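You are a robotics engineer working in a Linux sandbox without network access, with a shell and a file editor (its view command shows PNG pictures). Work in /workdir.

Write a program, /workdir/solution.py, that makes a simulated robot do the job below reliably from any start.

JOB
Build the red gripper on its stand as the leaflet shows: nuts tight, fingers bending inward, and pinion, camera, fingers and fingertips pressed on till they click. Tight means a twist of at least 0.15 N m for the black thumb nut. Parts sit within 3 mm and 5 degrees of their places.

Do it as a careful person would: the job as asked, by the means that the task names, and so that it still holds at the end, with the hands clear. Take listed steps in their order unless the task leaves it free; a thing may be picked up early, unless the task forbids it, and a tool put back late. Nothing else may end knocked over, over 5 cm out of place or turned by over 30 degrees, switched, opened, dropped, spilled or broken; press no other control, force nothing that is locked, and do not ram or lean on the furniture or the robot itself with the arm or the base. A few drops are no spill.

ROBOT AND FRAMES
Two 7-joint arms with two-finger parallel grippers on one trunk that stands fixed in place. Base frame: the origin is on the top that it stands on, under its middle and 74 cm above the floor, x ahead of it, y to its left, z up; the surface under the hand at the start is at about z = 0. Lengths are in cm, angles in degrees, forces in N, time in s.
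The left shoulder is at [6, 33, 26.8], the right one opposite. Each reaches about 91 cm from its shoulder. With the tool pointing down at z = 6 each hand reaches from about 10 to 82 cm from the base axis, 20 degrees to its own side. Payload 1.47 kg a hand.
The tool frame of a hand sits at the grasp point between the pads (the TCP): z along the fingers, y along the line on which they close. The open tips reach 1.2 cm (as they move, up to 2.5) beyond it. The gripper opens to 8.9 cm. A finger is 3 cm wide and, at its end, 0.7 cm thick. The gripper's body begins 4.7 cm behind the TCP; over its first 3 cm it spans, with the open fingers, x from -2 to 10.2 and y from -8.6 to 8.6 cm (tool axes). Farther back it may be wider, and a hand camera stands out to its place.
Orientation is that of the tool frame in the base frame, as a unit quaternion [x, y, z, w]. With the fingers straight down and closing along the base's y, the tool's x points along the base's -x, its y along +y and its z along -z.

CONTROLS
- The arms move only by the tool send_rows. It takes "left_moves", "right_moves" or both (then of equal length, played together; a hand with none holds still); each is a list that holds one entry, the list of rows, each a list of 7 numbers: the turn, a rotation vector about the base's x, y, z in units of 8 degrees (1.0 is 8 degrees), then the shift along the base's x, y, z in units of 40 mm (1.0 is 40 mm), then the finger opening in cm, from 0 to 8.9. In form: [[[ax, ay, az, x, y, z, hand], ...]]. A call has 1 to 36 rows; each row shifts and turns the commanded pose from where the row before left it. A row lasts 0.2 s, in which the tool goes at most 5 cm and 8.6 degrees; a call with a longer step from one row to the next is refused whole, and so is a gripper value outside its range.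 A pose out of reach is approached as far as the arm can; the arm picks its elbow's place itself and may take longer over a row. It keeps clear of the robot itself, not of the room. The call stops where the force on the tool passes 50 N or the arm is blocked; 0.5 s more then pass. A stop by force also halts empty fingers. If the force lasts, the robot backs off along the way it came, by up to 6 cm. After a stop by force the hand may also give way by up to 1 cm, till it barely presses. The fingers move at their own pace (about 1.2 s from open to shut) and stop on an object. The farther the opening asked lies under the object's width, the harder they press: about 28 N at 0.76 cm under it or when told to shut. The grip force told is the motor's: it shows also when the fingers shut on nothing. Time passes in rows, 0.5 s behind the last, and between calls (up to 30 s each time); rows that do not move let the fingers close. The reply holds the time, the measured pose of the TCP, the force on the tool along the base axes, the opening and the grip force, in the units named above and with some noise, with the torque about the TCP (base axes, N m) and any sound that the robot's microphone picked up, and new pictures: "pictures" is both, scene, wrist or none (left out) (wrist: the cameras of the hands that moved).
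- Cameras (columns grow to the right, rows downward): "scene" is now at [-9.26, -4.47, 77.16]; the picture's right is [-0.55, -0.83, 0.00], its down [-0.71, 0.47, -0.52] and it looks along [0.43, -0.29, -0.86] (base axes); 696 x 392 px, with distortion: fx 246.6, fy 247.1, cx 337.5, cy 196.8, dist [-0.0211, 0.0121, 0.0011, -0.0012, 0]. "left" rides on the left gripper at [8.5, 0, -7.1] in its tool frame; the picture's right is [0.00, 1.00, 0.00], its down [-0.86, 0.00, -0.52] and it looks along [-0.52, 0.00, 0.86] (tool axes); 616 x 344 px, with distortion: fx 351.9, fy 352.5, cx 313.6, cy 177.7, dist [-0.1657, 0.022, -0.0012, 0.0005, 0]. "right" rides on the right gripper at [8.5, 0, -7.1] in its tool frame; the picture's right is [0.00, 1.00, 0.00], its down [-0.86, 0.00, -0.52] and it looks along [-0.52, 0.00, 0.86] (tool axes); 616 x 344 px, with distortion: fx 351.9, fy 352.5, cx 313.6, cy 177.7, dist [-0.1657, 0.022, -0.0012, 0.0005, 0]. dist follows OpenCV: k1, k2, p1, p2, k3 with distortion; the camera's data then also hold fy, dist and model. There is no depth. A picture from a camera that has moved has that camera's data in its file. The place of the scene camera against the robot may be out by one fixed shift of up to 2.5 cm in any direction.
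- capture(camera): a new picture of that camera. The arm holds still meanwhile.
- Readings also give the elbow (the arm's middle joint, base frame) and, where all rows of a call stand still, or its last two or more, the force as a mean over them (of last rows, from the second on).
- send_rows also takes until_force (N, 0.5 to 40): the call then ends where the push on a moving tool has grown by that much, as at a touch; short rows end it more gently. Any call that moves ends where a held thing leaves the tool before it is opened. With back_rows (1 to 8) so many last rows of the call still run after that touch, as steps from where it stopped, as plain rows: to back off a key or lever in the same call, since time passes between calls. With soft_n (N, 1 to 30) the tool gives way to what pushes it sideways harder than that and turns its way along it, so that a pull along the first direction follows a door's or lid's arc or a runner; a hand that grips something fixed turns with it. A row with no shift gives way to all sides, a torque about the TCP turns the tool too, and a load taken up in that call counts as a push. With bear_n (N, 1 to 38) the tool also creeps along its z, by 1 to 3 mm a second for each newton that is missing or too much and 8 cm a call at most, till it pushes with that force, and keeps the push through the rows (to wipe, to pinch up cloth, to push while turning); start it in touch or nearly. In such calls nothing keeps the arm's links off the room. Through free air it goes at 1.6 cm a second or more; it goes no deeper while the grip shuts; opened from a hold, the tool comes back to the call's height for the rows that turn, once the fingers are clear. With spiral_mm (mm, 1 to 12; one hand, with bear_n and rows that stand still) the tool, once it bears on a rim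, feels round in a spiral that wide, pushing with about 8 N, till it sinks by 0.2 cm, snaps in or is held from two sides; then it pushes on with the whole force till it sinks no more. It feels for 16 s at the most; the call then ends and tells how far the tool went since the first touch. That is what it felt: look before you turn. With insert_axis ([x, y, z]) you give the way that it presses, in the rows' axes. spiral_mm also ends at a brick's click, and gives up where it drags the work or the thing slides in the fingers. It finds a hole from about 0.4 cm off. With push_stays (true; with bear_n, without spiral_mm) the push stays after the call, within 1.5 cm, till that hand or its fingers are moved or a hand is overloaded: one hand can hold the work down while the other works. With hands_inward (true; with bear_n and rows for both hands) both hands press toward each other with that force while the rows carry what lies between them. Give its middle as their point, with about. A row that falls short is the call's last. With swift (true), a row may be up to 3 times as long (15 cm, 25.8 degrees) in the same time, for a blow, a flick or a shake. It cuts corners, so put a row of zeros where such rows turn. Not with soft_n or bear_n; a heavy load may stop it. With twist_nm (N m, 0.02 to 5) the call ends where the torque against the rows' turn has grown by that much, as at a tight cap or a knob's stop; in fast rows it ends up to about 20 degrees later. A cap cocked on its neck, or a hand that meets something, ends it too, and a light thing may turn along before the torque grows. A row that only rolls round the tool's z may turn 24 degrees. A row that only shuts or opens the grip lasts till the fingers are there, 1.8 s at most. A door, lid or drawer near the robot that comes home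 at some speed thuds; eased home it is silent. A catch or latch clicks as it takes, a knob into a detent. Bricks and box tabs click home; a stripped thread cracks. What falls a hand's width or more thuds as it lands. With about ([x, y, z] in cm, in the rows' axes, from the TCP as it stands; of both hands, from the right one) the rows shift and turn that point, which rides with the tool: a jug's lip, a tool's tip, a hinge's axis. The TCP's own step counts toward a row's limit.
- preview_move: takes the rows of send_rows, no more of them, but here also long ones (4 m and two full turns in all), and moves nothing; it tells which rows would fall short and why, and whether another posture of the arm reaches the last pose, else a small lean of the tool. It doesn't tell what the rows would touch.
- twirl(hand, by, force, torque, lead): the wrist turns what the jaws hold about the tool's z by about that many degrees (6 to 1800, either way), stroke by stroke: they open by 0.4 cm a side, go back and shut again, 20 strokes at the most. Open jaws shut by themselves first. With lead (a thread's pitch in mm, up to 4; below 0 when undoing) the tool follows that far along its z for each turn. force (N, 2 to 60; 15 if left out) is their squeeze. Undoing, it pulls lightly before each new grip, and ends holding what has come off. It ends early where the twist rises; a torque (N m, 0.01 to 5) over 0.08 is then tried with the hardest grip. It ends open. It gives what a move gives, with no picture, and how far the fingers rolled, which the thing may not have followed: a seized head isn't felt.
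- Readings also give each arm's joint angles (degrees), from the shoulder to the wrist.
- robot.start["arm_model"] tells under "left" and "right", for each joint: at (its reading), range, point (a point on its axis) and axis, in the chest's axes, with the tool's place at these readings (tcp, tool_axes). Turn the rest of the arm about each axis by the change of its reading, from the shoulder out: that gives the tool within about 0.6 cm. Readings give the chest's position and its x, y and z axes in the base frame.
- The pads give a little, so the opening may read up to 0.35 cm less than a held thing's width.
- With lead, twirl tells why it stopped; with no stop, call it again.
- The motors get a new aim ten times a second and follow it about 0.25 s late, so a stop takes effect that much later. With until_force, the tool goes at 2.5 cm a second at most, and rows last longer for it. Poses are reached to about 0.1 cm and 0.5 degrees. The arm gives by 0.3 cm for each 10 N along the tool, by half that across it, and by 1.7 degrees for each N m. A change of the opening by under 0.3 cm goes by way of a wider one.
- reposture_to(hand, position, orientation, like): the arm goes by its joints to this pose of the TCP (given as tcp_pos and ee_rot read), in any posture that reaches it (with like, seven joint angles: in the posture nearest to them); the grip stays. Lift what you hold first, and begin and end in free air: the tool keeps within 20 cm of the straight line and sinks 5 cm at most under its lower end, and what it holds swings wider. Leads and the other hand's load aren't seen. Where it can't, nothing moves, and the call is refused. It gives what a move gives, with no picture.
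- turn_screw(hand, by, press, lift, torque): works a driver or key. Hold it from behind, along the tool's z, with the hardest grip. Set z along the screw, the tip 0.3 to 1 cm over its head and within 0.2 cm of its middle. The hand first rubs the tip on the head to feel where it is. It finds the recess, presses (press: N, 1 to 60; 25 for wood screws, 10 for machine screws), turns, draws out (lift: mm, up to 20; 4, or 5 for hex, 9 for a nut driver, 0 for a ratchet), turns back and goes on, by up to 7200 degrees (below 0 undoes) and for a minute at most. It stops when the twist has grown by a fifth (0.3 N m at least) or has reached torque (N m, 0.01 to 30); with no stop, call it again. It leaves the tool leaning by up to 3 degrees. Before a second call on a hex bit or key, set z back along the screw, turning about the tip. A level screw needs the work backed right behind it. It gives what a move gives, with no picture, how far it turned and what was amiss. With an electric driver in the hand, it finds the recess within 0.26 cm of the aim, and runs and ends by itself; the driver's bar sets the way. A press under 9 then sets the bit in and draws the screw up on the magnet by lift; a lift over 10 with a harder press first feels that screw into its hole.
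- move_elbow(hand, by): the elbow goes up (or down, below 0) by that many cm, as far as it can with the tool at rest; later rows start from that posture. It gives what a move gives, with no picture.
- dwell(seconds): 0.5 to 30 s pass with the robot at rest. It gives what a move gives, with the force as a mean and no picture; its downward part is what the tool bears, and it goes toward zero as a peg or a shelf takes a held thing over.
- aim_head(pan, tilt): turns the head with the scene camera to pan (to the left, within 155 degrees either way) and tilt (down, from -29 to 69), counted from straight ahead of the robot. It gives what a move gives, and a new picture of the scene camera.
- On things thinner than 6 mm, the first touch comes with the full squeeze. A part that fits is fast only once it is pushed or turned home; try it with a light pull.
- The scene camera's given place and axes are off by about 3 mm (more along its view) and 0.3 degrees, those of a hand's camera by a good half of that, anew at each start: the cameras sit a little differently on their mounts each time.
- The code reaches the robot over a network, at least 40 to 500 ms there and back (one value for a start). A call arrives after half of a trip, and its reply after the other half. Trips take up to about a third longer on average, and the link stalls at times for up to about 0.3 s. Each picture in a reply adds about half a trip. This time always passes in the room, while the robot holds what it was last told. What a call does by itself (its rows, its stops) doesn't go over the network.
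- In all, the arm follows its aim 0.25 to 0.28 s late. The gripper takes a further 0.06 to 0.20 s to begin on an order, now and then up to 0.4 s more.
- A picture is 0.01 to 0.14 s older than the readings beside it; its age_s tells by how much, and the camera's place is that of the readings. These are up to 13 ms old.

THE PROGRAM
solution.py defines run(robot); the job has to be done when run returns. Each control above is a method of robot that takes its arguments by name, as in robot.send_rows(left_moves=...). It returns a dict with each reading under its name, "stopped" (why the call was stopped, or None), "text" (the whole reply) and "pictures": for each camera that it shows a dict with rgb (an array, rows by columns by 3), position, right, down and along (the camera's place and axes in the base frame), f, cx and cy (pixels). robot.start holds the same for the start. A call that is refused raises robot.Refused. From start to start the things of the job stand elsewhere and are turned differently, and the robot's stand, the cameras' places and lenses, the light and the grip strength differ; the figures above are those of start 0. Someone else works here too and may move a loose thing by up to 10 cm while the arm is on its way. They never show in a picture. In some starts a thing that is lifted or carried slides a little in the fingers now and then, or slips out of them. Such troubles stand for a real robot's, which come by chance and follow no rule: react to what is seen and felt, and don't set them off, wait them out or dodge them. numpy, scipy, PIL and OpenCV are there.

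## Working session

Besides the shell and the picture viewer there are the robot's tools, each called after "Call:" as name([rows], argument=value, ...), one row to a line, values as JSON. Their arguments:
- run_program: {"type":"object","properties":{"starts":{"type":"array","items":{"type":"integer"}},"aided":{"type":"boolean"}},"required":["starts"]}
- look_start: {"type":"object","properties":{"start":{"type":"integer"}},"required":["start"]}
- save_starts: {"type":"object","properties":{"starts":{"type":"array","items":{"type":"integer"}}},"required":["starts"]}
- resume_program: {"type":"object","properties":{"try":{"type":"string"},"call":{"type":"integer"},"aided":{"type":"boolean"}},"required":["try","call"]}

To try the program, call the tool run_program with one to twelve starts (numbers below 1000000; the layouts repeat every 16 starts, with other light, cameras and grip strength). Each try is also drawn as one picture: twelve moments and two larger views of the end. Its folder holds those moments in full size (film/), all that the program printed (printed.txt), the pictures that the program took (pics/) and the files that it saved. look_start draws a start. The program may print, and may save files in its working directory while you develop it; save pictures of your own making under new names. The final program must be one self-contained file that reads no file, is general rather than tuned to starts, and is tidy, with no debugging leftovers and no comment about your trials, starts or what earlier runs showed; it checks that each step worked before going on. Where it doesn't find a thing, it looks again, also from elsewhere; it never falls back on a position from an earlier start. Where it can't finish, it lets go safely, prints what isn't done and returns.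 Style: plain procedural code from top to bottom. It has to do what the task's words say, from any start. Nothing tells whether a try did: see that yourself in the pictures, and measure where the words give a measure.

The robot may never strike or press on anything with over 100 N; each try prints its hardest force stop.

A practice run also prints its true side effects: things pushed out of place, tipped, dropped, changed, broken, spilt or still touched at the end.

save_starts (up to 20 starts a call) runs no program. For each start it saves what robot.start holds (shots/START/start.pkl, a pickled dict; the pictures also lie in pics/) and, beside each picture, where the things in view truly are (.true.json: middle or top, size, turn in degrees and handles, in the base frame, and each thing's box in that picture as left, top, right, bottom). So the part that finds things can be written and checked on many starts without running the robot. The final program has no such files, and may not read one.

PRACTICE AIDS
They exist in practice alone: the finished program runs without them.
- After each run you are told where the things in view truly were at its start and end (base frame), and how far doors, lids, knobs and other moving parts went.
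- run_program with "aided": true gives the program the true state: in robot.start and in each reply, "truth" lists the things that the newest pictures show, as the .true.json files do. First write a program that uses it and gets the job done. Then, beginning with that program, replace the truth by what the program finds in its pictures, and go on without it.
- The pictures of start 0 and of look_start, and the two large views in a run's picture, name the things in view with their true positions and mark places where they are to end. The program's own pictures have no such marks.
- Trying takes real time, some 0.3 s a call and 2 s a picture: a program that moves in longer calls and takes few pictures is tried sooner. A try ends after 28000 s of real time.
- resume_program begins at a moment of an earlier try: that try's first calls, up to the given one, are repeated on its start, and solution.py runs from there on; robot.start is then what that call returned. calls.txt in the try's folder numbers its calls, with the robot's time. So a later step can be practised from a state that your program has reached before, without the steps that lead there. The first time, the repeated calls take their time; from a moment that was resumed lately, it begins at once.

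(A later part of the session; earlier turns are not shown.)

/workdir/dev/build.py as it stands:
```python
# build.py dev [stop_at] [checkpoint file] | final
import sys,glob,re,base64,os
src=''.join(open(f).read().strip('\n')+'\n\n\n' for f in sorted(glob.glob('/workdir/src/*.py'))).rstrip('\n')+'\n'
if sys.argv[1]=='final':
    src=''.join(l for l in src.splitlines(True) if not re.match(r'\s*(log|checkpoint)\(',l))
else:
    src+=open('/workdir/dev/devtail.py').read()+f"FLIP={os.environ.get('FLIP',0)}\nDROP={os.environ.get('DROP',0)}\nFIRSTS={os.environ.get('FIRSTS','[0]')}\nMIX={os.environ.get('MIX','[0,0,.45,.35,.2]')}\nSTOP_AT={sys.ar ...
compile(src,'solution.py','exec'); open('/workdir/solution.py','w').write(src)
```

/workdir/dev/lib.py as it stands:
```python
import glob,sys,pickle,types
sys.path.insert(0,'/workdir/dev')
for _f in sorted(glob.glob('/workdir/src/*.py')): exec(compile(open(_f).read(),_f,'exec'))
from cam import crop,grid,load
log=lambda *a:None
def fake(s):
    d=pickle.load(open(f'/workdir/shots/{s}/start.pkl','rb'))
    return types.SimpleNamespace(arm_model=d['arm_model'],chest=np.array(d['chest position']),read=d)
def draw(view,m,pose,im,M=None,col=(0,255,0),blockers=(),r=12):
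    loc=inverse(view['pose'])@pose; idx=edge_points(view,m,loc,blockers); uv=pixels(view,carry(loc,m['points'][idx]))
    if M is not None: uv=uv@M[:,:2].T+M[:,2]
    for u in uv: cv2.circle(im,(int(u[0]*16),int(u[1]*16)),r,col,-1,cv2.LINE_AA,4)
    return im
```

```bash
cd /workdir; sed -n 340,650p src/65_work.py; cat src/90_run.py
```

```text
    for count in range(len(near) + 1):
        w.things = [other for other in things if all(other is not gone for gone in near[:count])]
        stance = count and plan_pick(w, step, thing) or plan_push(w, step, thing)
        w.things = things
        if stance and not count:
            push_out(w, thing, stance)
            return True
        if stance:
            errand = dict(kind=near[count - 1]["kind"], costs={tier: {} for tier in range(len(TIERS))}, moves=0, slides=0)
            stance = plan_pick(w, errand, near[count - 1])
            if stance and pick_up(w, errand, near[count - 1], stance):
                set_down(w, errand)
            return stance is not None
    return False


def fetch(w, step):
    """Finds a part for this step and takes it in a grip with which it can be put in."""
    kind, tried = step["kind"], np.zeros((0, 2))
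    for _ in range(50):
        if w.missing or not candidates(w, kind):
            look_for(w, w.missing.pop() if w.missing else kind)
        if not candidates(w, kind) and w.favoured != kind:
            think_again(w, kind)
        if w.held or step["moves"] > 15 or not candidates(w, kind):
            return False
        thing = candidates(w, kind)[0]
        if kind in w.dropped and not thing.get("inspected") and (thing.get("perched") or kind in END_MARKS or tilt_of(thing["pose"]) > 8):
            inspect(w, step, thing)
            continue
        thing["pose"] = same_end_up(kind, thing["pose"], step.get("laid", np.eye(4)))
        stance, tried = plan_pick(w, step, thing), np.vstack([tried, thing["pose"][:2, 3]])
        stubborn = (norm(tried - tried[-1]) < 1.5).sum() % 4 == 0
        if (stubborn or not stance) and thing["sharpness"] > 11 and thing["score"] > 0.95 and make_room(w, step, thing):
            continue
        if not stance:
            log("no pick", kind, thing["pose"][:2, 3])
            doubt(thing)
            continue
        stance = pick_up(w, step, thing, stance)
        if stance and (stance["direct"] or not set_down(w, step)) and holding(w):
            return True
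    return False


# ---------------------------------------------------------------- putting in

def seat_for(w, step, pose):
    """The tool's pose when the held part is in its place, with the part turned as little as may be from this pose."""
    goal = goal_of(step)
    turn = yaw_of(pose) - yaw_of(goal)
    return goal @ frame(yaw=turn - wrap(turn, period_of(step["kind"]))) @ inverse(w.held["in_hand"])


def bring(w, step):
    """Carries the held part to above its place; returns the stance, or None."""
    hand, kind = w.held["hand"], step["kind"]
    yaws = range(0, 360, 15 if kind in ROUND else 180 if kind in TWO_WAY else 360)
    grips = [dict(pose=goal_of(step) @ frame(z=0.15, yaw=yaw) @ inverse(w.held["in_hand"]), width=w.held["width"]) for yaw in yaws]
    for grip in grips:
        eye = (grip["pose"] @ MOUNT)[:2, 3]
        grip["cost"] = -(w.stand["pose"][:2, 3] - grip["pose"][:2, 3]) @ (grip["pose"][:2, 3] - eye) / 150
    rise = stack_top(w) + 2.5 - goal_of(step)[2, 3]
    for stance in (stances(w, hand, grips, rise=rise, slack=0.7) or stances(w, hand, grips, rise=rise, slack=0.3))[:4]:
        log("bring", stance["top"][:3, 3], stance["angles"], stance["cost"], stance["room"])
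        if travel(w, hand, stance["top"], stance["top_angles"]):
            return stance
        if not holding(w):
            return None
    for costs in step["costs"].values() if not w.held["slid"] else ():
        costs.update({key: cost + 8 for key, cost in costs.items() if key[0] == hand})
    return None


def sight_seat(w, step, bases=()):
    """The tool's pose with the held part in its place, from one picture of both; None if the part has slid or slipped out."""
    if not holding(w):
        return None
    view = look(w, w.held["hand"])
    sight_stand(w, view)
    for base in bases:
        spread = [0.12, 0.08, 1e-4, 1e-4 if base["kind"] in ("servo", "pinion") else 0.3]
        numbers, support = sight_built(w, view, base, spread, GUIDES.get(base["kind"]))
        if support > 0.35:
            base["pose"] = base["pose"] @ frame(*numbers)
    return None if load_moved(w, view, step) else seat_for(w, step, view["tool"] @ w.held["in_hand"])


def line_up(w, step):
    """Sets the held part just over its place; returns the tool's pose for that place, or None."""
    seat = sight_seat(w, step, [base for base in (step["base"], step.get("beside")) if base and base is not w.stand])
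    if seat is None:
        return None
    hand, goal = w.held["hand"], raised(seat, step["depth"] + 0.5)
    if not jump(w, hand, goal, postures(w, hand, goal, seed=joints(w, hand))[0][0]):
        glide(w, hand, goal, 1.0, until_force=5)
    return sight_seat(w, step)


def sink(w, step, seat, height, force):
    """From this height over the seat straight down, slowly at the rim and the bottom, till the push has grown by force.

    Returns how high over the seat the part has stopped."""
    hand, heights = w.held["hand"], [height, height]
    while heights[-1] > -0.3 - force / 25 and len(heights) < 36:
        at_rim = heights[-1] > step["depth"] - 0.25
        heights.append(heights[-1] - (0.05 if at_rim and force < 3 else 0.1 if at_rim or heights[-1] < 0.9 else 0.4))
    play(w, hand, [raised(seat, height) for height in heights], until_force=force)
    log("  sink", force, tool(w, hand)[:3, 3] - seat[:3, 3], w.read[hand + "_wrist_force"], w.read[hand + "_torque"], bool(w.read["stopped"]), w.heard)
    return tool(w, hand)[2, 3] - seat[2, 3]


def push_on(w, step, left, force):
    """Goes on down from where the part is, this high over its seat, with more force."""
    return sink(w, step, raised(tool(w, w.held["hand"]), -left), left, force)


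def lower_in(w, step, seat):
    """Lowers the held part into its place, feeling for the way in; returns how high over the seat it has stopped."""
    hand, depth, kind = w.held["hand"], step["depth"], step["kind"]
    if kind == "slider":
        for aside in (0, -0.04, 0.04, 0, -0.08, 0.08, -0.12, 0.12):
            left = sink(w, step, nudge(aside * goal_of(step)[:3, 1]) @ seat, depth + 0.25, 2)
            if left < depth - 0.2 or not holding(w):
                return push_on(w, step, left, 6) if left > 0.2 and holding(w) else left
    left = sink(w, step, seat, depth + 0.4, 4)
    if left > step["slack"] and holding(w) and "snap" not in w.heard:
        play(w, hand, [w.aim[hand]] * 2, bear_n=10, spiral_mm=3, insert_axis=[0, 0, -1])
        left = tool(w, hand)[2, 3] - seat[2, 3]
        log("  spiral", tool(w, hand)[:3, 3] - seat[:3, 3], w.heard, extra(w.read)[0])
    if kind in CLICKING and left <= step["slack"] and holding(w) and "snap" not in w.heard:
        left = push_on(w, step, left, 12)
    return left


def insert(w, step):
    """Lines the held part up and lowers it into its place. False if it has slid or slipped out, or won't go in."""
    for _ in range(2):
        seat = line_up(w, step)
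        if seat is None:
            return False
        hand, w.heard = w.held["hand"], ""
        left = lower_in(w, step, seat)
        if left <= (0.12 if step["kind"] in POCKETED else step["slack"]) or "snap" in w.heard or not holding(w):
            return holding(w)
        if load_moved(w, look(w, hand), step):
            pose = tool(w, hand) @ w.held["in_hand"]
            return tilt_of(pose) < 4 and norm((pose - goal_of(step))[:3, 3]) < step["slack"]
        if left <= step["slack"]:
            return True
        glide(w, hand, raised(w.aim[hand], step["depth"] + 2.5 - left), 1.0)
    return False


def push_home(w, step):
    """Pushes a part that has fallen into its place the rest of the way; False if it won't go."""
    hand = w.held["hand"]
    left = (tool(w, hand) - seat_for(w, step, tool(w, hand) @ w.held["in_hand"]))[2, 3]
    left = push_on(w, step, max(left, 0), 12 if step["kind"] in CLICKING else 4)
    return (left <= step["slack"] or "snap" in w.heard) and holding(w)


def on_axis(in_hand):
    """Whether a roll of the wrist would turn the held part about its own axis."""
    return norm(in_hand[:2, 3]) < 0.18 and norm(in_hand[:2, 2]) < 0.05


def screw_on(w, step):
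    """Turns the nut down till it is tight; False if the twist never rose far enough.

    The pads begin to slip at about the first of the twists, so the later, smaller ones only have to confirm it."""
    hand, rolled = w.held["hand"], 0
    level = seat_for(w, step, tool(w, hand) @ w.held["in_hand"])[2, 3]
    for torque in NUT_TORQUES:
        reply = order(w, "twirl", hand=hand, by=1800, force=15, torque=torque, lead=0.8)
        log("  twirl", tool(w, hand)[:3, 3], level, extra(reply))
        w.aim[hand], w.grip[hand], reason = tool(w, hand), opening_of(w, hand), reply["stopped"] or ""
        twists = [torque] if "torque asked" in reason else re.findall(r"([\d.]+) N m", reason)
        rolled += reply.get("fingers rolled", 0)
        if rolled > 1500 and any(float(twist) >= min(NUT_TORQUES) for twist in twists):
            return True
        if abs(w.aim[hand][2, 3] - level) > 0.35 and w.grip[hand] > w.held["width"] + 0.4:
            glide(w, hand, raised(w.aim[hand], level + 0.1 - w.aim[hand][2, 3]), 0.5, until_force=5)
    return False


def astray(w, step, pose):
    """The shift along the rails by which a part at this pose lies off its place."""
    rails = w.stand["pose"][:3, 0]
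    return rails * (rails @ (pose - place_of(step))[:3, 3])


def slide_home(w, step):
    """Slides the held part, with the slider that it is fixed to, along the rails to its place."""
    hand = w.held["hand"]
    off = lambda: astray(w, step, tool(w, hand) @ w.held["in_hand"])
    for _ in range(4):
        log("  astray", off(), w.read[hand + "_wrist_force"])
        if norm(off()) < 0.08:
            break
        glide(w, hand, nudge(-off()) @ w.aim[hand], 0.1, until_force=10)
    shift, base = off() - astray(w, step, goal_of(step)), step["base"]
    while base["kind"] in SLIDING:
        base["pose"] = nudge(shift) @ base["pose"]
        base = add_thing(w, base)["base"]


def press_home(w, step, hand):
    """Presses on the top of a mounted part with the shut fingers."""
    corners = SHAPES[step["kind"]]["corners"]
    top = carry(step["pose"], corners[corners[:, 2] > corners[:, 2].max() - 0.01].mean(0))
    grips = [dict(pose=frame(*top, yaw) @ DOWN @ nudge(turn=(0, lean, 0)) @ frame(1.4 * np.sign(lean), 0, -tip_reach(0)),
                  width=0, cost=abs(lean) / 5) for yaw in range(0, 360, 30) for lean in (0, 15, -15)]
    for stance in stances(w, hand, grips, step, rise=4, slack=0)[:3]:
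        set_grip(w, hand, 0)
        if travel(w, hand, stance["top"], stance["top_angles"]):
            descend(w, stance, 0.85, 20)
            log("  pressed", w.heard)
            withdraw(w, stance)
            return


def seated(w, step, hand):
    """Whether a picture shows the part in its place; notes exactly where it is."""
    view = look(w, hand)
    step.update(pose=goal_of(step), built=True)
    add_thing(w, step)
    sight_stand(w, view)
    numbers, support = sight_built(w, view, step, [0.1, 0.1, 1e-4, 1e-4 if step["kind"] in ROUND else 1])
    if support > 0.4:
        step["pose"] = step["pose"] @ frame(*numbers)
    return support > (0.5 if step["kind"] in ("deck", "slider", "cover") else 0.25)


def askew(w, views, step):
    """Whether these views fit the part clearly better when it is tilted or too high than when it is in its place."""
    kind, views = step["kind"], [steadied(w, view) for view in views]
    corners, fits = SHAPES[kind]["corners"], []
    for turn in [(0, 0, 0)] + [tilt * axis for tilt in (-28, -14, 14, 28) for axis in np.eye(3)[:2]]:
        tilted = nudge((0, 0, 0.7 * corners[:, 2].max()), turn) @ frame(z=-0.7 * corners[:, 2].max())
        fits.append(fit_freely(w, views, kind, step["pose"] @ raised(tilted, -carry(tilted, corners)[:, 2].min()), step, 15, 14))
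    pose, best = max(fits, key=lambda pair: pair[1])
    level = fit_freely(w, views, kind, step["pose"], step, 1e-3, 4)[1]
    log("  askew?", kind, level, best, tilt_of(pose), (middle_of(kind, pose) - middle_of(kind, step["pose"]))[2])
    return best > level + 0.15 and (tilt_of(pose) > 7 or (middle_of(kind, pose) - middle_of(kind, step["pose"]))[2] > 0.4)


def take_again(w, step, stance, held):
    """Takes hold of a part on the stand again, in the grip that brought it; False if the hand can't get there."""
    hand = stance["hand"]
    shift = nudge((step["pose"] - stance["pose"] @ held["in_hand"])[:3, 3] * [1, 1, 0])
    stance.update(pose=shift @ stance["pose"], top=shift @ stance["top"])
    open_for(w, stance)
    if not travel(w, hand, stance["top"], stance["top_angles"]):
        return False
    if descend(w, stance) > 0.6:
        withdraw(w, stance)
        return False
    set_grip(w, hand, max(0, held["width"] - 1.5))
    lies = inverse(tool(w, hand)) @ step["pose"]
    w.held = dict(held, in_hand=nudge((lies - held["in_hand"])[:3, 3] * [1, 0, 1]) @ held["in_hand"])
    return True


def fasten(w, step, stance):
    """Tightens or presses home the part that the hand has put in, lets go and looks at it; False if it had to come off.

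    A pinion that has been dropped and then doesn't click is taken to be upside down."""
    hand, kind, held = stance["hand"], step["kind"], w.held
    tight = kind == "nut" and screw_on(w, step)
    if kind in SLIDING[1:] and "snap" in w.heard:
        slide_home(w, step)
    let_go(w, stance)
    in_place = seated(w, step, hand) and not (kind in POCKETED and askew(w, stand_views(w, hand), step))
    if kind in CLICKING and "snap" not in w.heard:
        press_home(w, step, hand)
        in_place = seated(w, step, hand)
    for _ in range(3):
        if kind == "fingertip" and in_place and norm(astray(w, step, step["pose"])) > 0.17 and take_again(w, step, stance, held):
            log("  again")
            slide_home(w, step)
            let_go(w, stance)
            in_place = seated(w, step, hand)
    step["fast"] = tight if kind == "nut" else "snap" in w.heard if kind in CLICKING else in_place
    log("  fastened", step["fast"], in_place)
    if step["fast"] or in_place and kind not in CLICKING or step["removals"] > 3 or not take_again(w, step, stance, held):
        return True
    if kind == "pinion" and kind in w.dropped:
        w.held["in_hand"] = turned_over(kind, w.held["in_hand"])
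    step.update(built=False, removals=step["removals"] + 1)
    forget(w, step)
    return False


def mount(w, step):
    """Does one step of the leaflet, over again where the part slides, slips out or won't go in."""
    for _ in range(14):
        if not holding(w) and not fetch(w, step):
            return False
        slid, home = w.held["slid"], w.held.pop("home", None)
        stance = home or bring(w, step)
        if stance and (push_home(w, step) if home else insert(w, step)) and fasten(w, step, stance):
            return True
        if stance and norm((tool(w, stance["hand"]) - stance["top"])[:2, 3]) < 2:
            withdraw(w, dict(stance, top=raised(stance["top"], 2)))
        usable = holding(w) and slid < w.held["slid"] < 3 and (step["kind"] != "nut" or on_axis(w.held["in_hand"]))
        if usable and abs(w.held["turned"]) < 8:
            continue
        if holding(w) and not set_down(w, step) and holding(w) and not usable:
            return False
    return False


# ---------------------------------------------------------------- the job

def new_world(robot):
    w = SimpleNamespace(robot=robot, read=dict(robot.start), arm_model=robot.start["arm_model"],
                        chest=np.array(robot.start["chest position"]), fixed=[obstacle(solid) for solid in trunk_solids()],
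                        things=[], clutter=[], ground=np.zeros(GRID.shape[:2], np.int8), stripe=np.inf, stand=None,
                        held=None, busy=None, favoured=None, rest={}, calibrated=set(), correction={hand: np.eye(4) for hand in OTHER},
                        grip={hand: WIDE for hand in OTHER}, offsets={hand: [np.zeros(3)] for hand in OTHER}, heard="",
                        before=[], hints=[], looked=[], refuted=[], shunned=[], tipped=set(), dropped=set(), missing=[], wanted=[])
    w.aim = {hand: tool(w, hand) for hand in OTHER}
    return w


def look_over_bench(w):
    find_bench(w)
    cells = bench_cells(w)
    w.clutter = [obstacle(box(-300, 300, w.bounds[1, 1] - 38, 400, 0, 27), w.bench)]
    views = list(sweep(w, 33, cells[carry(inverse(w.bench), cells)[:, 1] < w.bounds[1, 1] - 12]))
    learn_bench(w, views)
    find_leaflets(w, views)
    pose = find_stand(w, views)
    if pose is None:
        return False
    w.stand = add_thing(w, dict(kind="stand", pose=pose, built=True))
    for view in views:
        notice(w, view)
    hand = min(OTHER, key=lambda hand: norm(pose[:2, 3] - SHOULDERS[hand]))
    use_arm(w, hand)
    calibrate(w, hand, stand_views(w, hand))
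    return True


def build(w, steps):
    """Takes the leaflet's steps in their order, as far as they work."""
    for step in steps:
        if not step.get("built"):
            checkpoint(w, steps, [other is step for other in steps].index(True))
            w.before, w.looked, w.shunned, w.heard, w.favoured = [], [], [], "", None
            w.wanted = [other["kind"] for other in steps if not other.get("built")]
            try:
                done = mount(w, step)
            except Exception as error:
                print("The work was broken off:", error)
                log(traceback.format_exc())
                done = False
            if not done:
                return
            if len(candidates(w, step["kind"])) >= w.wanted.count(step["kind"]) - 1:
                w.hints = [(kind, place) for kind, place in w.hints if kind != step["kind"]]


def stand_back(w, steps):
    """Puts down what a hand may still hold and takes the arm away from the work."""
    if holding(w) and not set_down(w, next(step for step in steps if not step.get("built"))) and holding(w):
        hand = w.held["hand"]
        glide(w, hand, raised(w.aim[hand], -w.aim[hand][2, 3]), until_force=5)
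        set_grip(w, hand, w.held["opening"] + 1)
        glide(w, hand, raised(w.aim[hand], 10))
        w.held = None
    if w.busy:
        park(w, w.busy)


def report(steps):
    missing = [step["kind"] for step in steps if not step.get("built")]
    loose = [step["kind"] for step in steps if step.get("built") and not step.get("fast")]
    if missing:
        print("Not done: these parts are not on the stand:", ", ".join(missing))
    if loose:
        print("Not done: these parts may not be tight, clicked in or fully down:", ", ".join(loose))
    if not missing and not loose:
        print("The gripper is built.")


def run(robot):
    w = new_world(robot)
    if not look_over_bench(w):
        print("Not done: the gripper's stand wasn't found, so nothing was built.")
        return
    steps = leaflet_steps(w.stand)
    build(w, steps)
    stand_back(w, steps)
    report(steps)
```

```bash
cd /workdir; cat src/40_kin.py; cat dev/t88.py
```

```text
# ---------------------------------------------------------------- the robot's body and the room for it

SHOULDERS = {"left": np.array([6.0, 33.0]), "right": np.array([6.0, -33.0])}
OTHER = {"left": "right", "right": "left"}
DOWN = np.diag([-1.0, 1.0, -1.0, 1.0])
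MOUNT = nudge((8.5, 0, -7.1), (0, -31.07, 0)) @ frame(yaw=90)
WIDE = 8.9
# Ways to hold the arm, with their costs: elbow up; elbow to a side; wrist turned over, which reaches near the shoulder.
STYLES = [((0, 5, 0, 120, 0, 55, 180), 0), ((30, -15, -45, 160, -40, 35, 205), 4), ((20, -5, -35, 160, 150, -25, 0), 6),
          ((-30, -15, 45, 160, 40, 35, 155), 7), ((-20, -5, 35, 160, -150, -25, 0), 9)]


def tip_reach(opening):
    """How far the fingertips stand out beyond the TCP; the fingers swing on 5.5 cm links."""
    return np.sqrt(5.5 ** 2 - (opening / 2 - 0.9) ** 2) - 2.98


def finger_solids(opening):
    y, tip = opening / 2, tip_reach(opening)
    return [faces(prism(side * outline, z0, z1)) for side in (1, -1) for outline, z0, z1 in (
        (rectangle(-1.6, 1.6, y, y + 0.7), tip - 4.1, tip), (rectangle(-0.9, 0.9, y, y + 1.25), tip - 4.1, tip - 0.9),
        (rectangle(-1.6, 1.6, y, y + 2.5), -7, tip - 3.7))]


def hand_balls(opening):
    """The hand as balls (x, y, z, radius) in the tool frame."""
    y, tip = opening / 2, tip_reach(opening)
    elbow = np.array([np.interp(opening, [0, 2, 5, WIDE], [4.4, 5.3, 6.5, 7.8]),
                      np.interp(opening, [0, 2, 5, WIDE], [-4.1, -4.4, -5.0, -6.7])])
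    half = [(x, y + 0.32, tip - up, 0.32) for x in (-1.25, -0.62, 0, 0.62, 1.25) for up in (0.32, 0.9, 1.6, 2.4, 3.2)]
    half += [(x, y + 0.6, tip - up, 0.6) for x in (-0.35, 0.35) for up in (1.5, 2.3, 3.1)]
    half += [(x, y + 1.0, tip - 4.4, 0.85) for x in (-0.75, 0.75)]
    half += [(0, *(elbow + share * ([y + 1.1, tip - 4.4] - elbow)), 0.95) for share in (0, 0.3, 0.6)]
    half += [(x, side, -6.0, 1.45) for x in (-0.9, 0.6, 2.2) for side in (0, 2, 4)]
    half += [(0.2, 1.8, z, 3.8) for z in (-8.5, -11.5, -14.5)]
    half = np.array(half)
    boom = [(9.4, 0, -8.3, 2.2), (7, 0, -10, 1.2), (5, 0, -11.2, 1.2), (-4.2, 0, -9, 2), (-4.2, 0, -11, 2)]
    return np.vstack([half, half * [1, -1, 1, 1], boom])


def trunk_solids():
    solids = [prism(circle(4.95, corners=16), 0, 5.7), prism(circle(2.8, corners=12), 5.7, 10),
              box(-8, 7.45, -2.75, 2.75, 9.5, 10.9), prism(circle(3.45, -8, 0, 12), 7, 10.9),
              prism(circle(1.8, -0.3, 0, 12), 10, 45, circle(1.9, -8.9, 0, 12)),
              prism(circle(2, -8.9, 0, 8), 45, 70, circle(4, -13, 0, 8)), box(-22, 0, -10, 10, 68, 95)]
    for x, y in SHOULDERS.values():
        solids += [prism(circle(6.5, x, y, 16), 0, 1.2), prism(circle(4.9, x, y, 16), 0, 30),
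                   box(x - 10, x, y - 3, y + 3, 0, 7)]
    return solids


def obstacle(solid, pose=np.eye(4)):
    corners = carry(pose, solid.reshape(-1, 3))
    return dict(planes=faces(corners), low=corners.min(0), high=corners.max(0))


def forward(w, hand, angles):
    """For rows of joint angles: the tool's poses, and a point on each joint's axis with that axis."""
    model = w.arm_model[hand]
    turns = np.radians(np.atleast_2d(angles) - model["at"])
    turned, shift = np.tile(np.eye(3), (len(turns), 1, 1)), np.tile(w.chest, (len(turns), 1))
    points, axes = [], []
    for point, axis, turn in zip(np.array(model["point"]), np.array(model["axis"]), turns.T):
        cross = np.cross(np.eye(3), axis / norm(axis))
        points.append(turned @ point + shift)
        axes.append(turned @ axis)
        turned = turned @ (np.eye(3) + np.sin(turn)[:, None, None] * cross
                           + (1 - np.cos(turn))[:, None, None] * (cross @ cross))
        shift = points[-1] - turned @ point
    poses = np.tile(np.eye(4), (len(turns), 1, 1))
    poses[:, :3, :3] = turned @ np.array(model["tool_axes"]).T
    poses[:, :3, 3] = turned @ model["tcp"] + shift
    return poses, np.stack(points, 1), np.stack(axes, 1)


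def postures(w, hand, poses, style=STYLES[0][0], seed=None):
    """Joint angles for these tool poses, and how far each set keeps off the limits (below 0: out of reach)."""
    poses = np.array(poses).reshape(-1, 4, 4)
    side = 1 if hand == "right" else -1
    if seed is None:
        out = poses[:, :2, 3] - 20 * poses[:, :2, 2] - SHOULDERS[hand]
        bearing = np.degrees(np.arctan2(out[:, 1], out[:, 0]))
        yaw = np.degrees(np.arctan2(-poses[:, 0, 1], poses[:, 1, 1]))
        angles = np.tile(np.array(style, float), (len(poses), 1))
        angles[:, 0] += side * bearing
        angles[:, 6] += side * (bearing - yaw)
    else:
        angles = np.array(seed, float) + np.zeros((len(poses), 7))
    error = np.ones((len(poses), 6))
    for _ in range(30):
        live = np.flatnonzero(norm(error) > 0.02)
        if not len(live):
            break
        now, points, axes = forward(w, hand, angles[live])
        turn = Rotation.from_matrix(poses[live, :3, :3] @ now[:, :3, :3].transpose(0, 2, 1)).as_rotvec()
        error[live] = np.c_[poses[live, :3, 3] - now[:, :3, 3], 20 * turn]
        slopes = np.concatenate([np.cross(axes, now[:, None, :3, 3] - points), 20 * axes], 2)
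        slopes[:, 2] = 0
        step = np.degrees(slopes @ np.linalg.solve(slopes.transpose(0, 2, 1) @ slopes + np.eye(6), error[live, :, None]))
        angles[live] += step[..., 0] / np.maximum(1, np.abs(step).max(1) / 25)
    if seed is None:
        angles[:, [0, 6]] = wrap(angles[:, [0, 6]])
    limits = np.array(w.arm_model[hand]["range"], float)
    limits[1, 0], limits[3, 0] = -80, 20
    spare = np.minimum(angles - limits[:, 0], limits[:, 1] - angles).min(1)
    return angles, np.where(norm(error) < 0.1, spare, -99.0)


def arm_balls(w, hand, angles):
    poses, points, axes = forward(w, hand, angles)
    shoulder, elbow, wrist, flange = points[:, 1], points[:, 3], points[:, 5], points[:, 6]
    crook = wrist - axes[:, 4] * ((wrist - elbow) * axes[:, 4]).sum(1, keepdims=True)
    balls = [(shoulder + share * (elbow - shoulder), 9.0) for share in (0.4, 0.7, 1)]
    balls += [(crook + share * (wrist - crook), 7.5) for share in (0, 0.25, 0.5, 0.75, 1)]
    balls += [(flange - back * poses[:, :3, 2], 5.0) for back in (3, 7, 11)]
    return poses, np.stack([np.c_[centre, np.full(len(centre), radius)] for centre, radius in balls], 1)


def gaps(balls, obstacles, cap=4.0):
    """For each row of balls, the least distance to the obstacles."""
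    flat = balls.reshape(-1, 4)
    least = np.full(len(flat), cap)
    low, high = flat[:, :3] - flat[:, 3:] - cap, flat[:, :3] + flat[:, 3:] + cap
    lowest, highest = low.min(0), high.max(0)
    for thing in obstacles:
        if (lowest < thing["high"]).all() and (highest > thing["low"]).all():
            near = np.flatnonzero(((low < thing["high"]) & (high > thing["low"])).all(1))
            outside = norm(np.maximum(0, np.maximum(thing["low"] - flat[near, :3], flat[near, :3] - thing["high"])))
            distance = np.maximum(depth_in([thing["planes"]], flat[near, :3]), np.where(outside > 0, outside, -9))
            least[near] = np.minimum(least[near], distance - flat[near, 3])
    return least.reshape(balls.shape[:-1]).min(-1)


def placed_balls(poses, balls):
    centres = np.einsum("nij,bj->nbi", poses[:, :3, :3], balls[:, :3]) + poses[:, None, :3, 3]
    return np.concatenate([centres, np.broadcast_to(balls[:, 3:], centres.shape[:2] + (1,))], 2)


def resting(w, hand):
    """The angles at which this arm waits while the other works."""
    return w.rest.get(hand, w.read[hand + "_joint angles"])


def room_for_arm(w, hand, angles, obstacles):
    """The least distance from the arm's links to the obstacles and the other arm, and from the hand to its upper arm."""
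    poses, balls = arm_balls(w, hand, angles)
    other = arm_balls(w, OTHER[hand], resting(w, OTHER[hand]))[1][0]
    between = norm(balls[:, :, None, :3] - other[:, :3]) - balls[:, :, None, 3] - other[:, 3]
    body, shoulder = placed_balls(poses, hand_balls(3)[hand_balls(3)[:, 3] > 1.9]), np.array([*SHOULDERS[hand], 26.8])
    upper, offsets = balls[:, 2:3, :3] - shoulder, body[..., :3] - shoulder
    along = np.clip((offsets * upper).sum(2) / (upper * upper).sum(2), 0, 1)
    folded = (norm(offsets - along[..., None] * upper) - body[..., 3]).min(1) - 7.8 - 2.5 * (np.atleast_2d(angles)[:, 2] > 15)
    return np.min([gaps(balls[:, 1:], obstacles), between.min((1, 2)), folded], axis=0)


def column_room(balls):
    """For each row of balls, the least distance to the zones round its columns that the robot keeps its hands out of."""
    heights, radii, zones = balls[..., 2], balls[..., 3], [((0, 0), 0, 3, 5.5)]
    for shoulder in SHOULDERS.values():
        zones += [(shoulder, 0, 28, np.where(radii > 0.7, 7.6, 6.3)), (shoulder + (1.8, 0), 5, 28, np.where(radii > 1.9, 6.4, 6.95))]
    distances = [np.hypot(norm(balls[..., :2] - axis), heights - np.clip(heights, bottom, top)) - reach for axis, bottom, top, reach in zones]
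    return (np.min(distances, axis=0) - radii).min(-1)


def room_for_hand(w, hand, poses, balls, obstacles):
    """The least distance from these balls of the hand to the obstacles, the other arm, the columns and the bench."""
    placed = placed_balls(np.array(poses).reshape(-1, 4, 4), balls)
    pose, links = arm_balls(w, OTHER[hand], resting(w, OTHER[hand]))
    least, big = np.minimum(gaps(placed, obstacles), column_room(placed)), placed[:, balls[:, 3] > 0.9]
    for ball in np.vstack([links[0], np.r_[carry(pose[0], [2, 0, -7]), 11.0]]):
        least = np.minimum(least, (norm(big[..., :3] - ball[:3]) - big[..., 3] - ball[3]).min(1))
    return np.minimum(least, (big[..., 2] - big[..., 3]).min(1))
# offline: a dropped part lying against something; can the planner get it?  t88.py seed count [obstacles]
src=open('/workdir/dev/t72.py').read(); exec(src[:src.rindex("if __name__")])
def kept_out(w,h,p): return column_room(placed_balls(p[None],hand_balls(opening_of(w,h))))[0]<-0.1
def inspect(w,step,t): t['inspected']=True
def sight_perched(w,v,t): return True
def think_again(w,k): pass
_lose=lose; LOST=[]
def lose(w,t): LOST.append(t); _lose(w,t)
def look_for(w,kind):
    while LOST:
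        t=LOST.pop(); OUT.append('refound'); t.update(score=1.3,sharpness=15,inspected=True,perched=True); add_thing(w,t); w.refuted=[]; return True
    OUT.append('LOOKFOR'); return False
_push_out=push_out
def push_out(w,t,s):
    _push_out(w,t,s); t['sharpness']=15
STEPS={'driver':0,'servo':1,'sleeve':5,'deck':6,'pinion':7,'slider':9,'cover':10,'nut':14,'camera':15,'finger':17,'fingertip':19}
KINDS=['driver','servo']+['sleeve']*4+['deck','pinion','slider','slider','cover']+['nut']*4+['camera']+['finger','fingertip']*2
RUNS=sorted(r for r in glob.glob('/workdir/runs/03[68]_*') if glob.glob(r+'/cp19_*'))
def case(seed,whats):
    dice=np.random.default_rng(seed); kind=dice.choice(KINDS); run=dice.choice(RUNS); what=whats[seed%len(whats)]
    w,steps=load_cp(glob.glob(f'{run}/cp{STEPS[kind]}_*')[0]); step=steps[STEPS[kind]]; w.shunned=[]; w.favoured=None
    w.things=[t for t in w.things if t.get('built') or t['kind']!=kind]; w.dropped={kind}; w.wanted=[kind]
    S=w.stand['pose'][:3,3]; rests=RESTS[kind]
    for _ in range(200):
        rest=rests[dice.integers(len(rests))]; yaw=dice.uniform(0,360)
        if what=='leaflet':
            way=w.bench[:3,1]; start=S+w.bench[:3,0]*dice.uniform(-20,20)+way*12
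        else:
            goal={'mast':np.zeros(3),'stand':S,'column':np.r_[min(SHOULDERS.values(),key=lambda s:norm(s-S[:2])),0]}[what]
            a=np.degrees(np.arctan2(*(S-goal)[1::-1]))+dice.uniform(-100,100) if what!='stand' else dice.uniform(0,360)
            way=-frame(yaw=a)[:3,0]; start=goal-way*18
        if kind in ROUND and abs(rest[2,2])<.7:
            ax=rest[:2,2]; yaw=np.degrees(np.arctan2(way[1],way[0])-np.arctan2(ax[1],ax[0]))+90+dice.normal()*12+180*dice.integers(2)
        P=frame(yaw=yaw)@rest; P=nudge((start-middle_of(kind,P))*[1,1,0])@P; want=dice.choice([0.02,0.02,0.4,0.9])
        pts=carry(P,SHAPES[kind]['points']); hard=w.fixed+w.stand['obstacles']
        path=np.array([np.c_[pts+d*way,np.zeros(len(pts))] for d in np.arange(0,20,.05)]); g=gaps(path,hard)
        if g[0]<1 or not (g<want).any(): continue
        d=(g<want).argmax()-1; P=nudge(way*d*.05)@P
        if gaps(path[d:d+1],surroundings(w))[0]<0 or not on_bench(w,P[:3,3],2): continue
        break
    else: return None
    t=add_thing(w,dict(kind=kind,pose=P,score=1.3,scores={},merit=9,sharpness=12,perched=True,inspected=True))
    return w,step,t,f"{seed} {run[-3:]} {what} {kind} {middle_of(kind,P)[:2].round(1)} tilt {tilt_of(P):.0f} gap {want}"
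if __name__=='__main__':
  whats=sys.argv[3].split(',') if len(sys.argv)>3 else ['mast','column','leaflet','stand']
  for seed in (map(int,sys.argv[1].split(',')) if ',' in sys.argv[1] else range(int(sys.argv[1]),int(sys.argv[1])+int(sys.argv[2]))):
    c=case(seed,whats)
    if not c: continue
    w,step,t,name=c; OUT.clear(); LOST.clear(); t0=time.time(); ok=mount(w,step)
    print('ok  ' if ok else 'FAIL',name,f'{time.time()-t0:.0f}s',' '.join(o.replace(':'+t['kind'],'') for o in OUT)[:130],flush=True)
```

```bash
cd /workdir; cp -r src /tmp/src_v14; cat dev/t72.py | head -90; python3 dev/build.py dev; (timeout 200 python3 dev/t88.py 36,40,44,60,110, 0 > /tmp/a1.txt 2>&1 &  timeout 200 python3 dev/t88.py 37,85,97,105,109, 0 > /tmp/a2.txt 2>&1; wait); cat /tmp/a1.txt /tmp/a2.txt
```

```text
# offline planner simulation from a checkpoint: t72.py cpfile[:from[:to]] ...
exec(open('/workdir/dev/lib.py').read())
import zlib,time,os
np.set_printoptions(precision=1,suppress=True,linewidth=200)
N=[0]; WID=[None]; OUT=[]; V=os.environ.get('V')
def _fmt(a):
    if isinstance(a,(float,np.floating)): return f'{a:.2f}'
    if isinstance(a,(list,tuple)): return '('+' '.join(map(_fmt,a))+')'
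    return str(a.round().astype(int)) if isinstance(a,np.ndarray) and a.shape==(7,) else str(a)
def log(*a):
    if V: print(*map(_fmt,a))
    if a[0] in ('push','set down','no pick','  no way'): OUT.append(a[0].strip()+':'+str(a[1])+(str(np.round(norm(a[4]),1)) if a[0]=='push' else ''))
def put(w,h,pose,a):
    w.read.update({h+'_tcp_pos':pose[:3,3].copy(),h+'_ee_rot':Rotation.from_matrix(pose[:3,:3]).as_quat(),h+'_joint angles':np.array(a),'stopped':None,h+'_grasp_force':0,h+'_wrist_force':0}); w.aim[h]=pose; N[0]+=1
def jump(w,h,pose,a): put(w,h,pose,a); return True
def kept_out(w,h,p):
    P=placed_balls(p[None],hand_balls(opening_of(w,h)))[0]; P=P[(P[:,3]<1.9)&(P[:,2]<26)]
    return len(P) and min((np.hypot(norm(P[:,:2]-s-[1.8,0]),np.maximum(0,5-P[:,2]))-P[:,3]).min() for s in SHOULDERS.values())<6.85
def play(w,h,poses,**k):
    a=joints(w,h); last=w.aim[h]
    for p in poses:
        if 'until_force' in k and kept_out(w,h,p): OUT.append('BODY'); break
        a=postures(w,h,p,seed=a)[0][0]; last=p
    put(w,h,last,a); w.read[h+'_gripper_width']=max(w.grip[h],w.held['width'] if w.held and w.held['hand']==h else 0, WID[0] if WID[0] and w.grip[h]<WID[0] else 0); return w.read
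_grasp=grasp
def grasp(w,thing,stance,home):
    WID[0]=stance['width']
    try: return _grasp(w,thing,stance,home)
    finally: WID[0]=None
def look(w,h): return dict(tool=tool(w,h))
def notice(w,v):
    seen=[t for t in loose_things(w) if norm((t['pose']-v['tool'])[:2,3])<20]
    for t in seen: t['sharpness']=15
    return seen
def load_moved(w,v,s): return False
def fix_load(w,v): pass
def stand_views(w,h): return []
def look_for(w,kind): OUT.append('LOOKFOR-'+kind); return False
def insert(w,step): return True
def fasten(w,step,stance):
    w.held=None; step.update(pose=goal_of(step),built=True); add_thing(w,step); return True
def load_cp(f):
    w,steps,_,_=pickle.loads(zlib.decompress(open(f,'rb').read())); w.offsets={h:[np.zeros(3)] for h in OTHER}; w.calibrated=set(OTHER); w.aim={h:tool(w,h) for h in OTHER}
    for a,b in dict(refuted=[],looked=[],dropped=set(),missing=[],before=[]).items(): w.__dict__.setdefault(a,b)
    fresh=leaflet_steps(w.stand)
    for s,t in zip(steps,fresh):
        s['costs']={}
        for k in ('slides','moves','removals'): s.setdefault(k,0)
    return w,steps
def simulate(w,steps,first=0,last=19):
    out=''
    for n,step in enumerate(steps):
        if step.get('built') or n>last: continue
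        w.shunned=[]; OUT.clear(); n0=N[0]
        if n<first:
            L=candidates(w,step['kind'])
            if L: forget(w,L[0])
            step.update(pose=goal_of(step),built=True); add_thing(w,step); continue
        if V: print('== step',n,step['kind'])
        ok=mount(w,step)
        if OUT or not ok: out+=f"\n   {n} {step['kind']} {'' if ok else 'FAILED '}{N[0]-n0} calls: "+' '.join(OUT)
        if not ok: w.held=None; step.update(pose=goal_of(step),built=True); add_thing(w,step)
    return out
if __name__=='__main__':
  for arg in sys.argv[1:]:
    f,*r=arg.split(':'); f=f if f.endswith('.pkl') else glob.glob(f'/workdir/runs/{f}/cp0_*.pkl')[0]
    w,steps=load_cp(f); t0=time.time(); N[0]=0
    out=simulate(w,steps,*map(int,r)); print(f.split('/')[-2],f'{N[0]} calls {time.time()-t0:.0f}s',out,flush=True)
FAIL 36 223 mast pinion [5.8 0.9] tilt 0 gap 0.02 37s no pick no pick LOOKFOR
FAIL 40 236 mast nut [ 2.6 -5.8] tilt 0 gap 0.4 15s no pick no pick LOOKFOR
FAIL 44 222 mast nut [-2.4  5.5] tilt 180 gap 0.02 15s no pick no pick LOOKFOR
FAIL 60 226 mast sleeve [-2.5  5.3] tilt 90 gap 0.02 9s no pick no pick LOOKFOR
FAIL 110 240 leaflet nut [ 49.7 -48.3] tilt 62 gap 0.02 16s no pick no pick LOOKFOR
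Traceback (most recent call last):
  File "/workdir/dev/t88.py", line 46, in <module>
    for seed in (map(int,sys.argv[1].split(',')) if ',' in sys.argv[1] else range(int(sys.argv[1]),int(sys.argv[1])+int(sys.argv[2]))):
                 ^^^^^^^^^^^^^^^^^^^^^^^^^^^^^^^^^^^^^^^^^^^^^^^^^^^^^^^^^^^^^^^^^^^^^^^^^^^^^^^^^^^^^^^^^^^^^^^^^^^^^^^^^^^^^^^^^^^^
ValueError: invalid literal for int() with base 10: ''
FAIL 37 236 column sleeve [14.2 32.8] tilt 90 gap 0.9 14s no pick no pick LOOKFOR
FAIL 85 220 column nut [11.2 27.5] tilt 180 gap 0.02 29s no pick no pick LOOKFOR
FAIL 97 235 column sleeve [10.1 38.8] tilt 0 gap 0.02 23s no pick no pick LOOKFOR
FAIL 105 234 column sleeve [11.9 28.9] tilt 90 gap 0.02 20s no pick no pick LOOKFOR
FAIL 109 230 column nut [ 13.  -35.7] tilt 90 gap 0.02 9s no pick no pick LOOKFOR
Traceback (most recent call last):
  File "/workdir/dev/t88.py", line 46, in <module>
    for seed in (map(int,sys.argv[1].split(',')) if ',' in sys.argv[1] else range(int(sys.argv[1]),int(sys.argv[1])+int(sys.argv[2]))):
                 ^^^^^^^^^^^^^^^^^^^^^^^^^^^^^^^^^^^^^^^^^^^^^^^^^^^^^^^^^^^^^^^^^^^^^^^^^^^^^^^^^^^^^^^^^^^^^^^^^^^^^^^^^^^^^^^^^^^^
ValueError: invalid literal for int() with base 10: ''
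```

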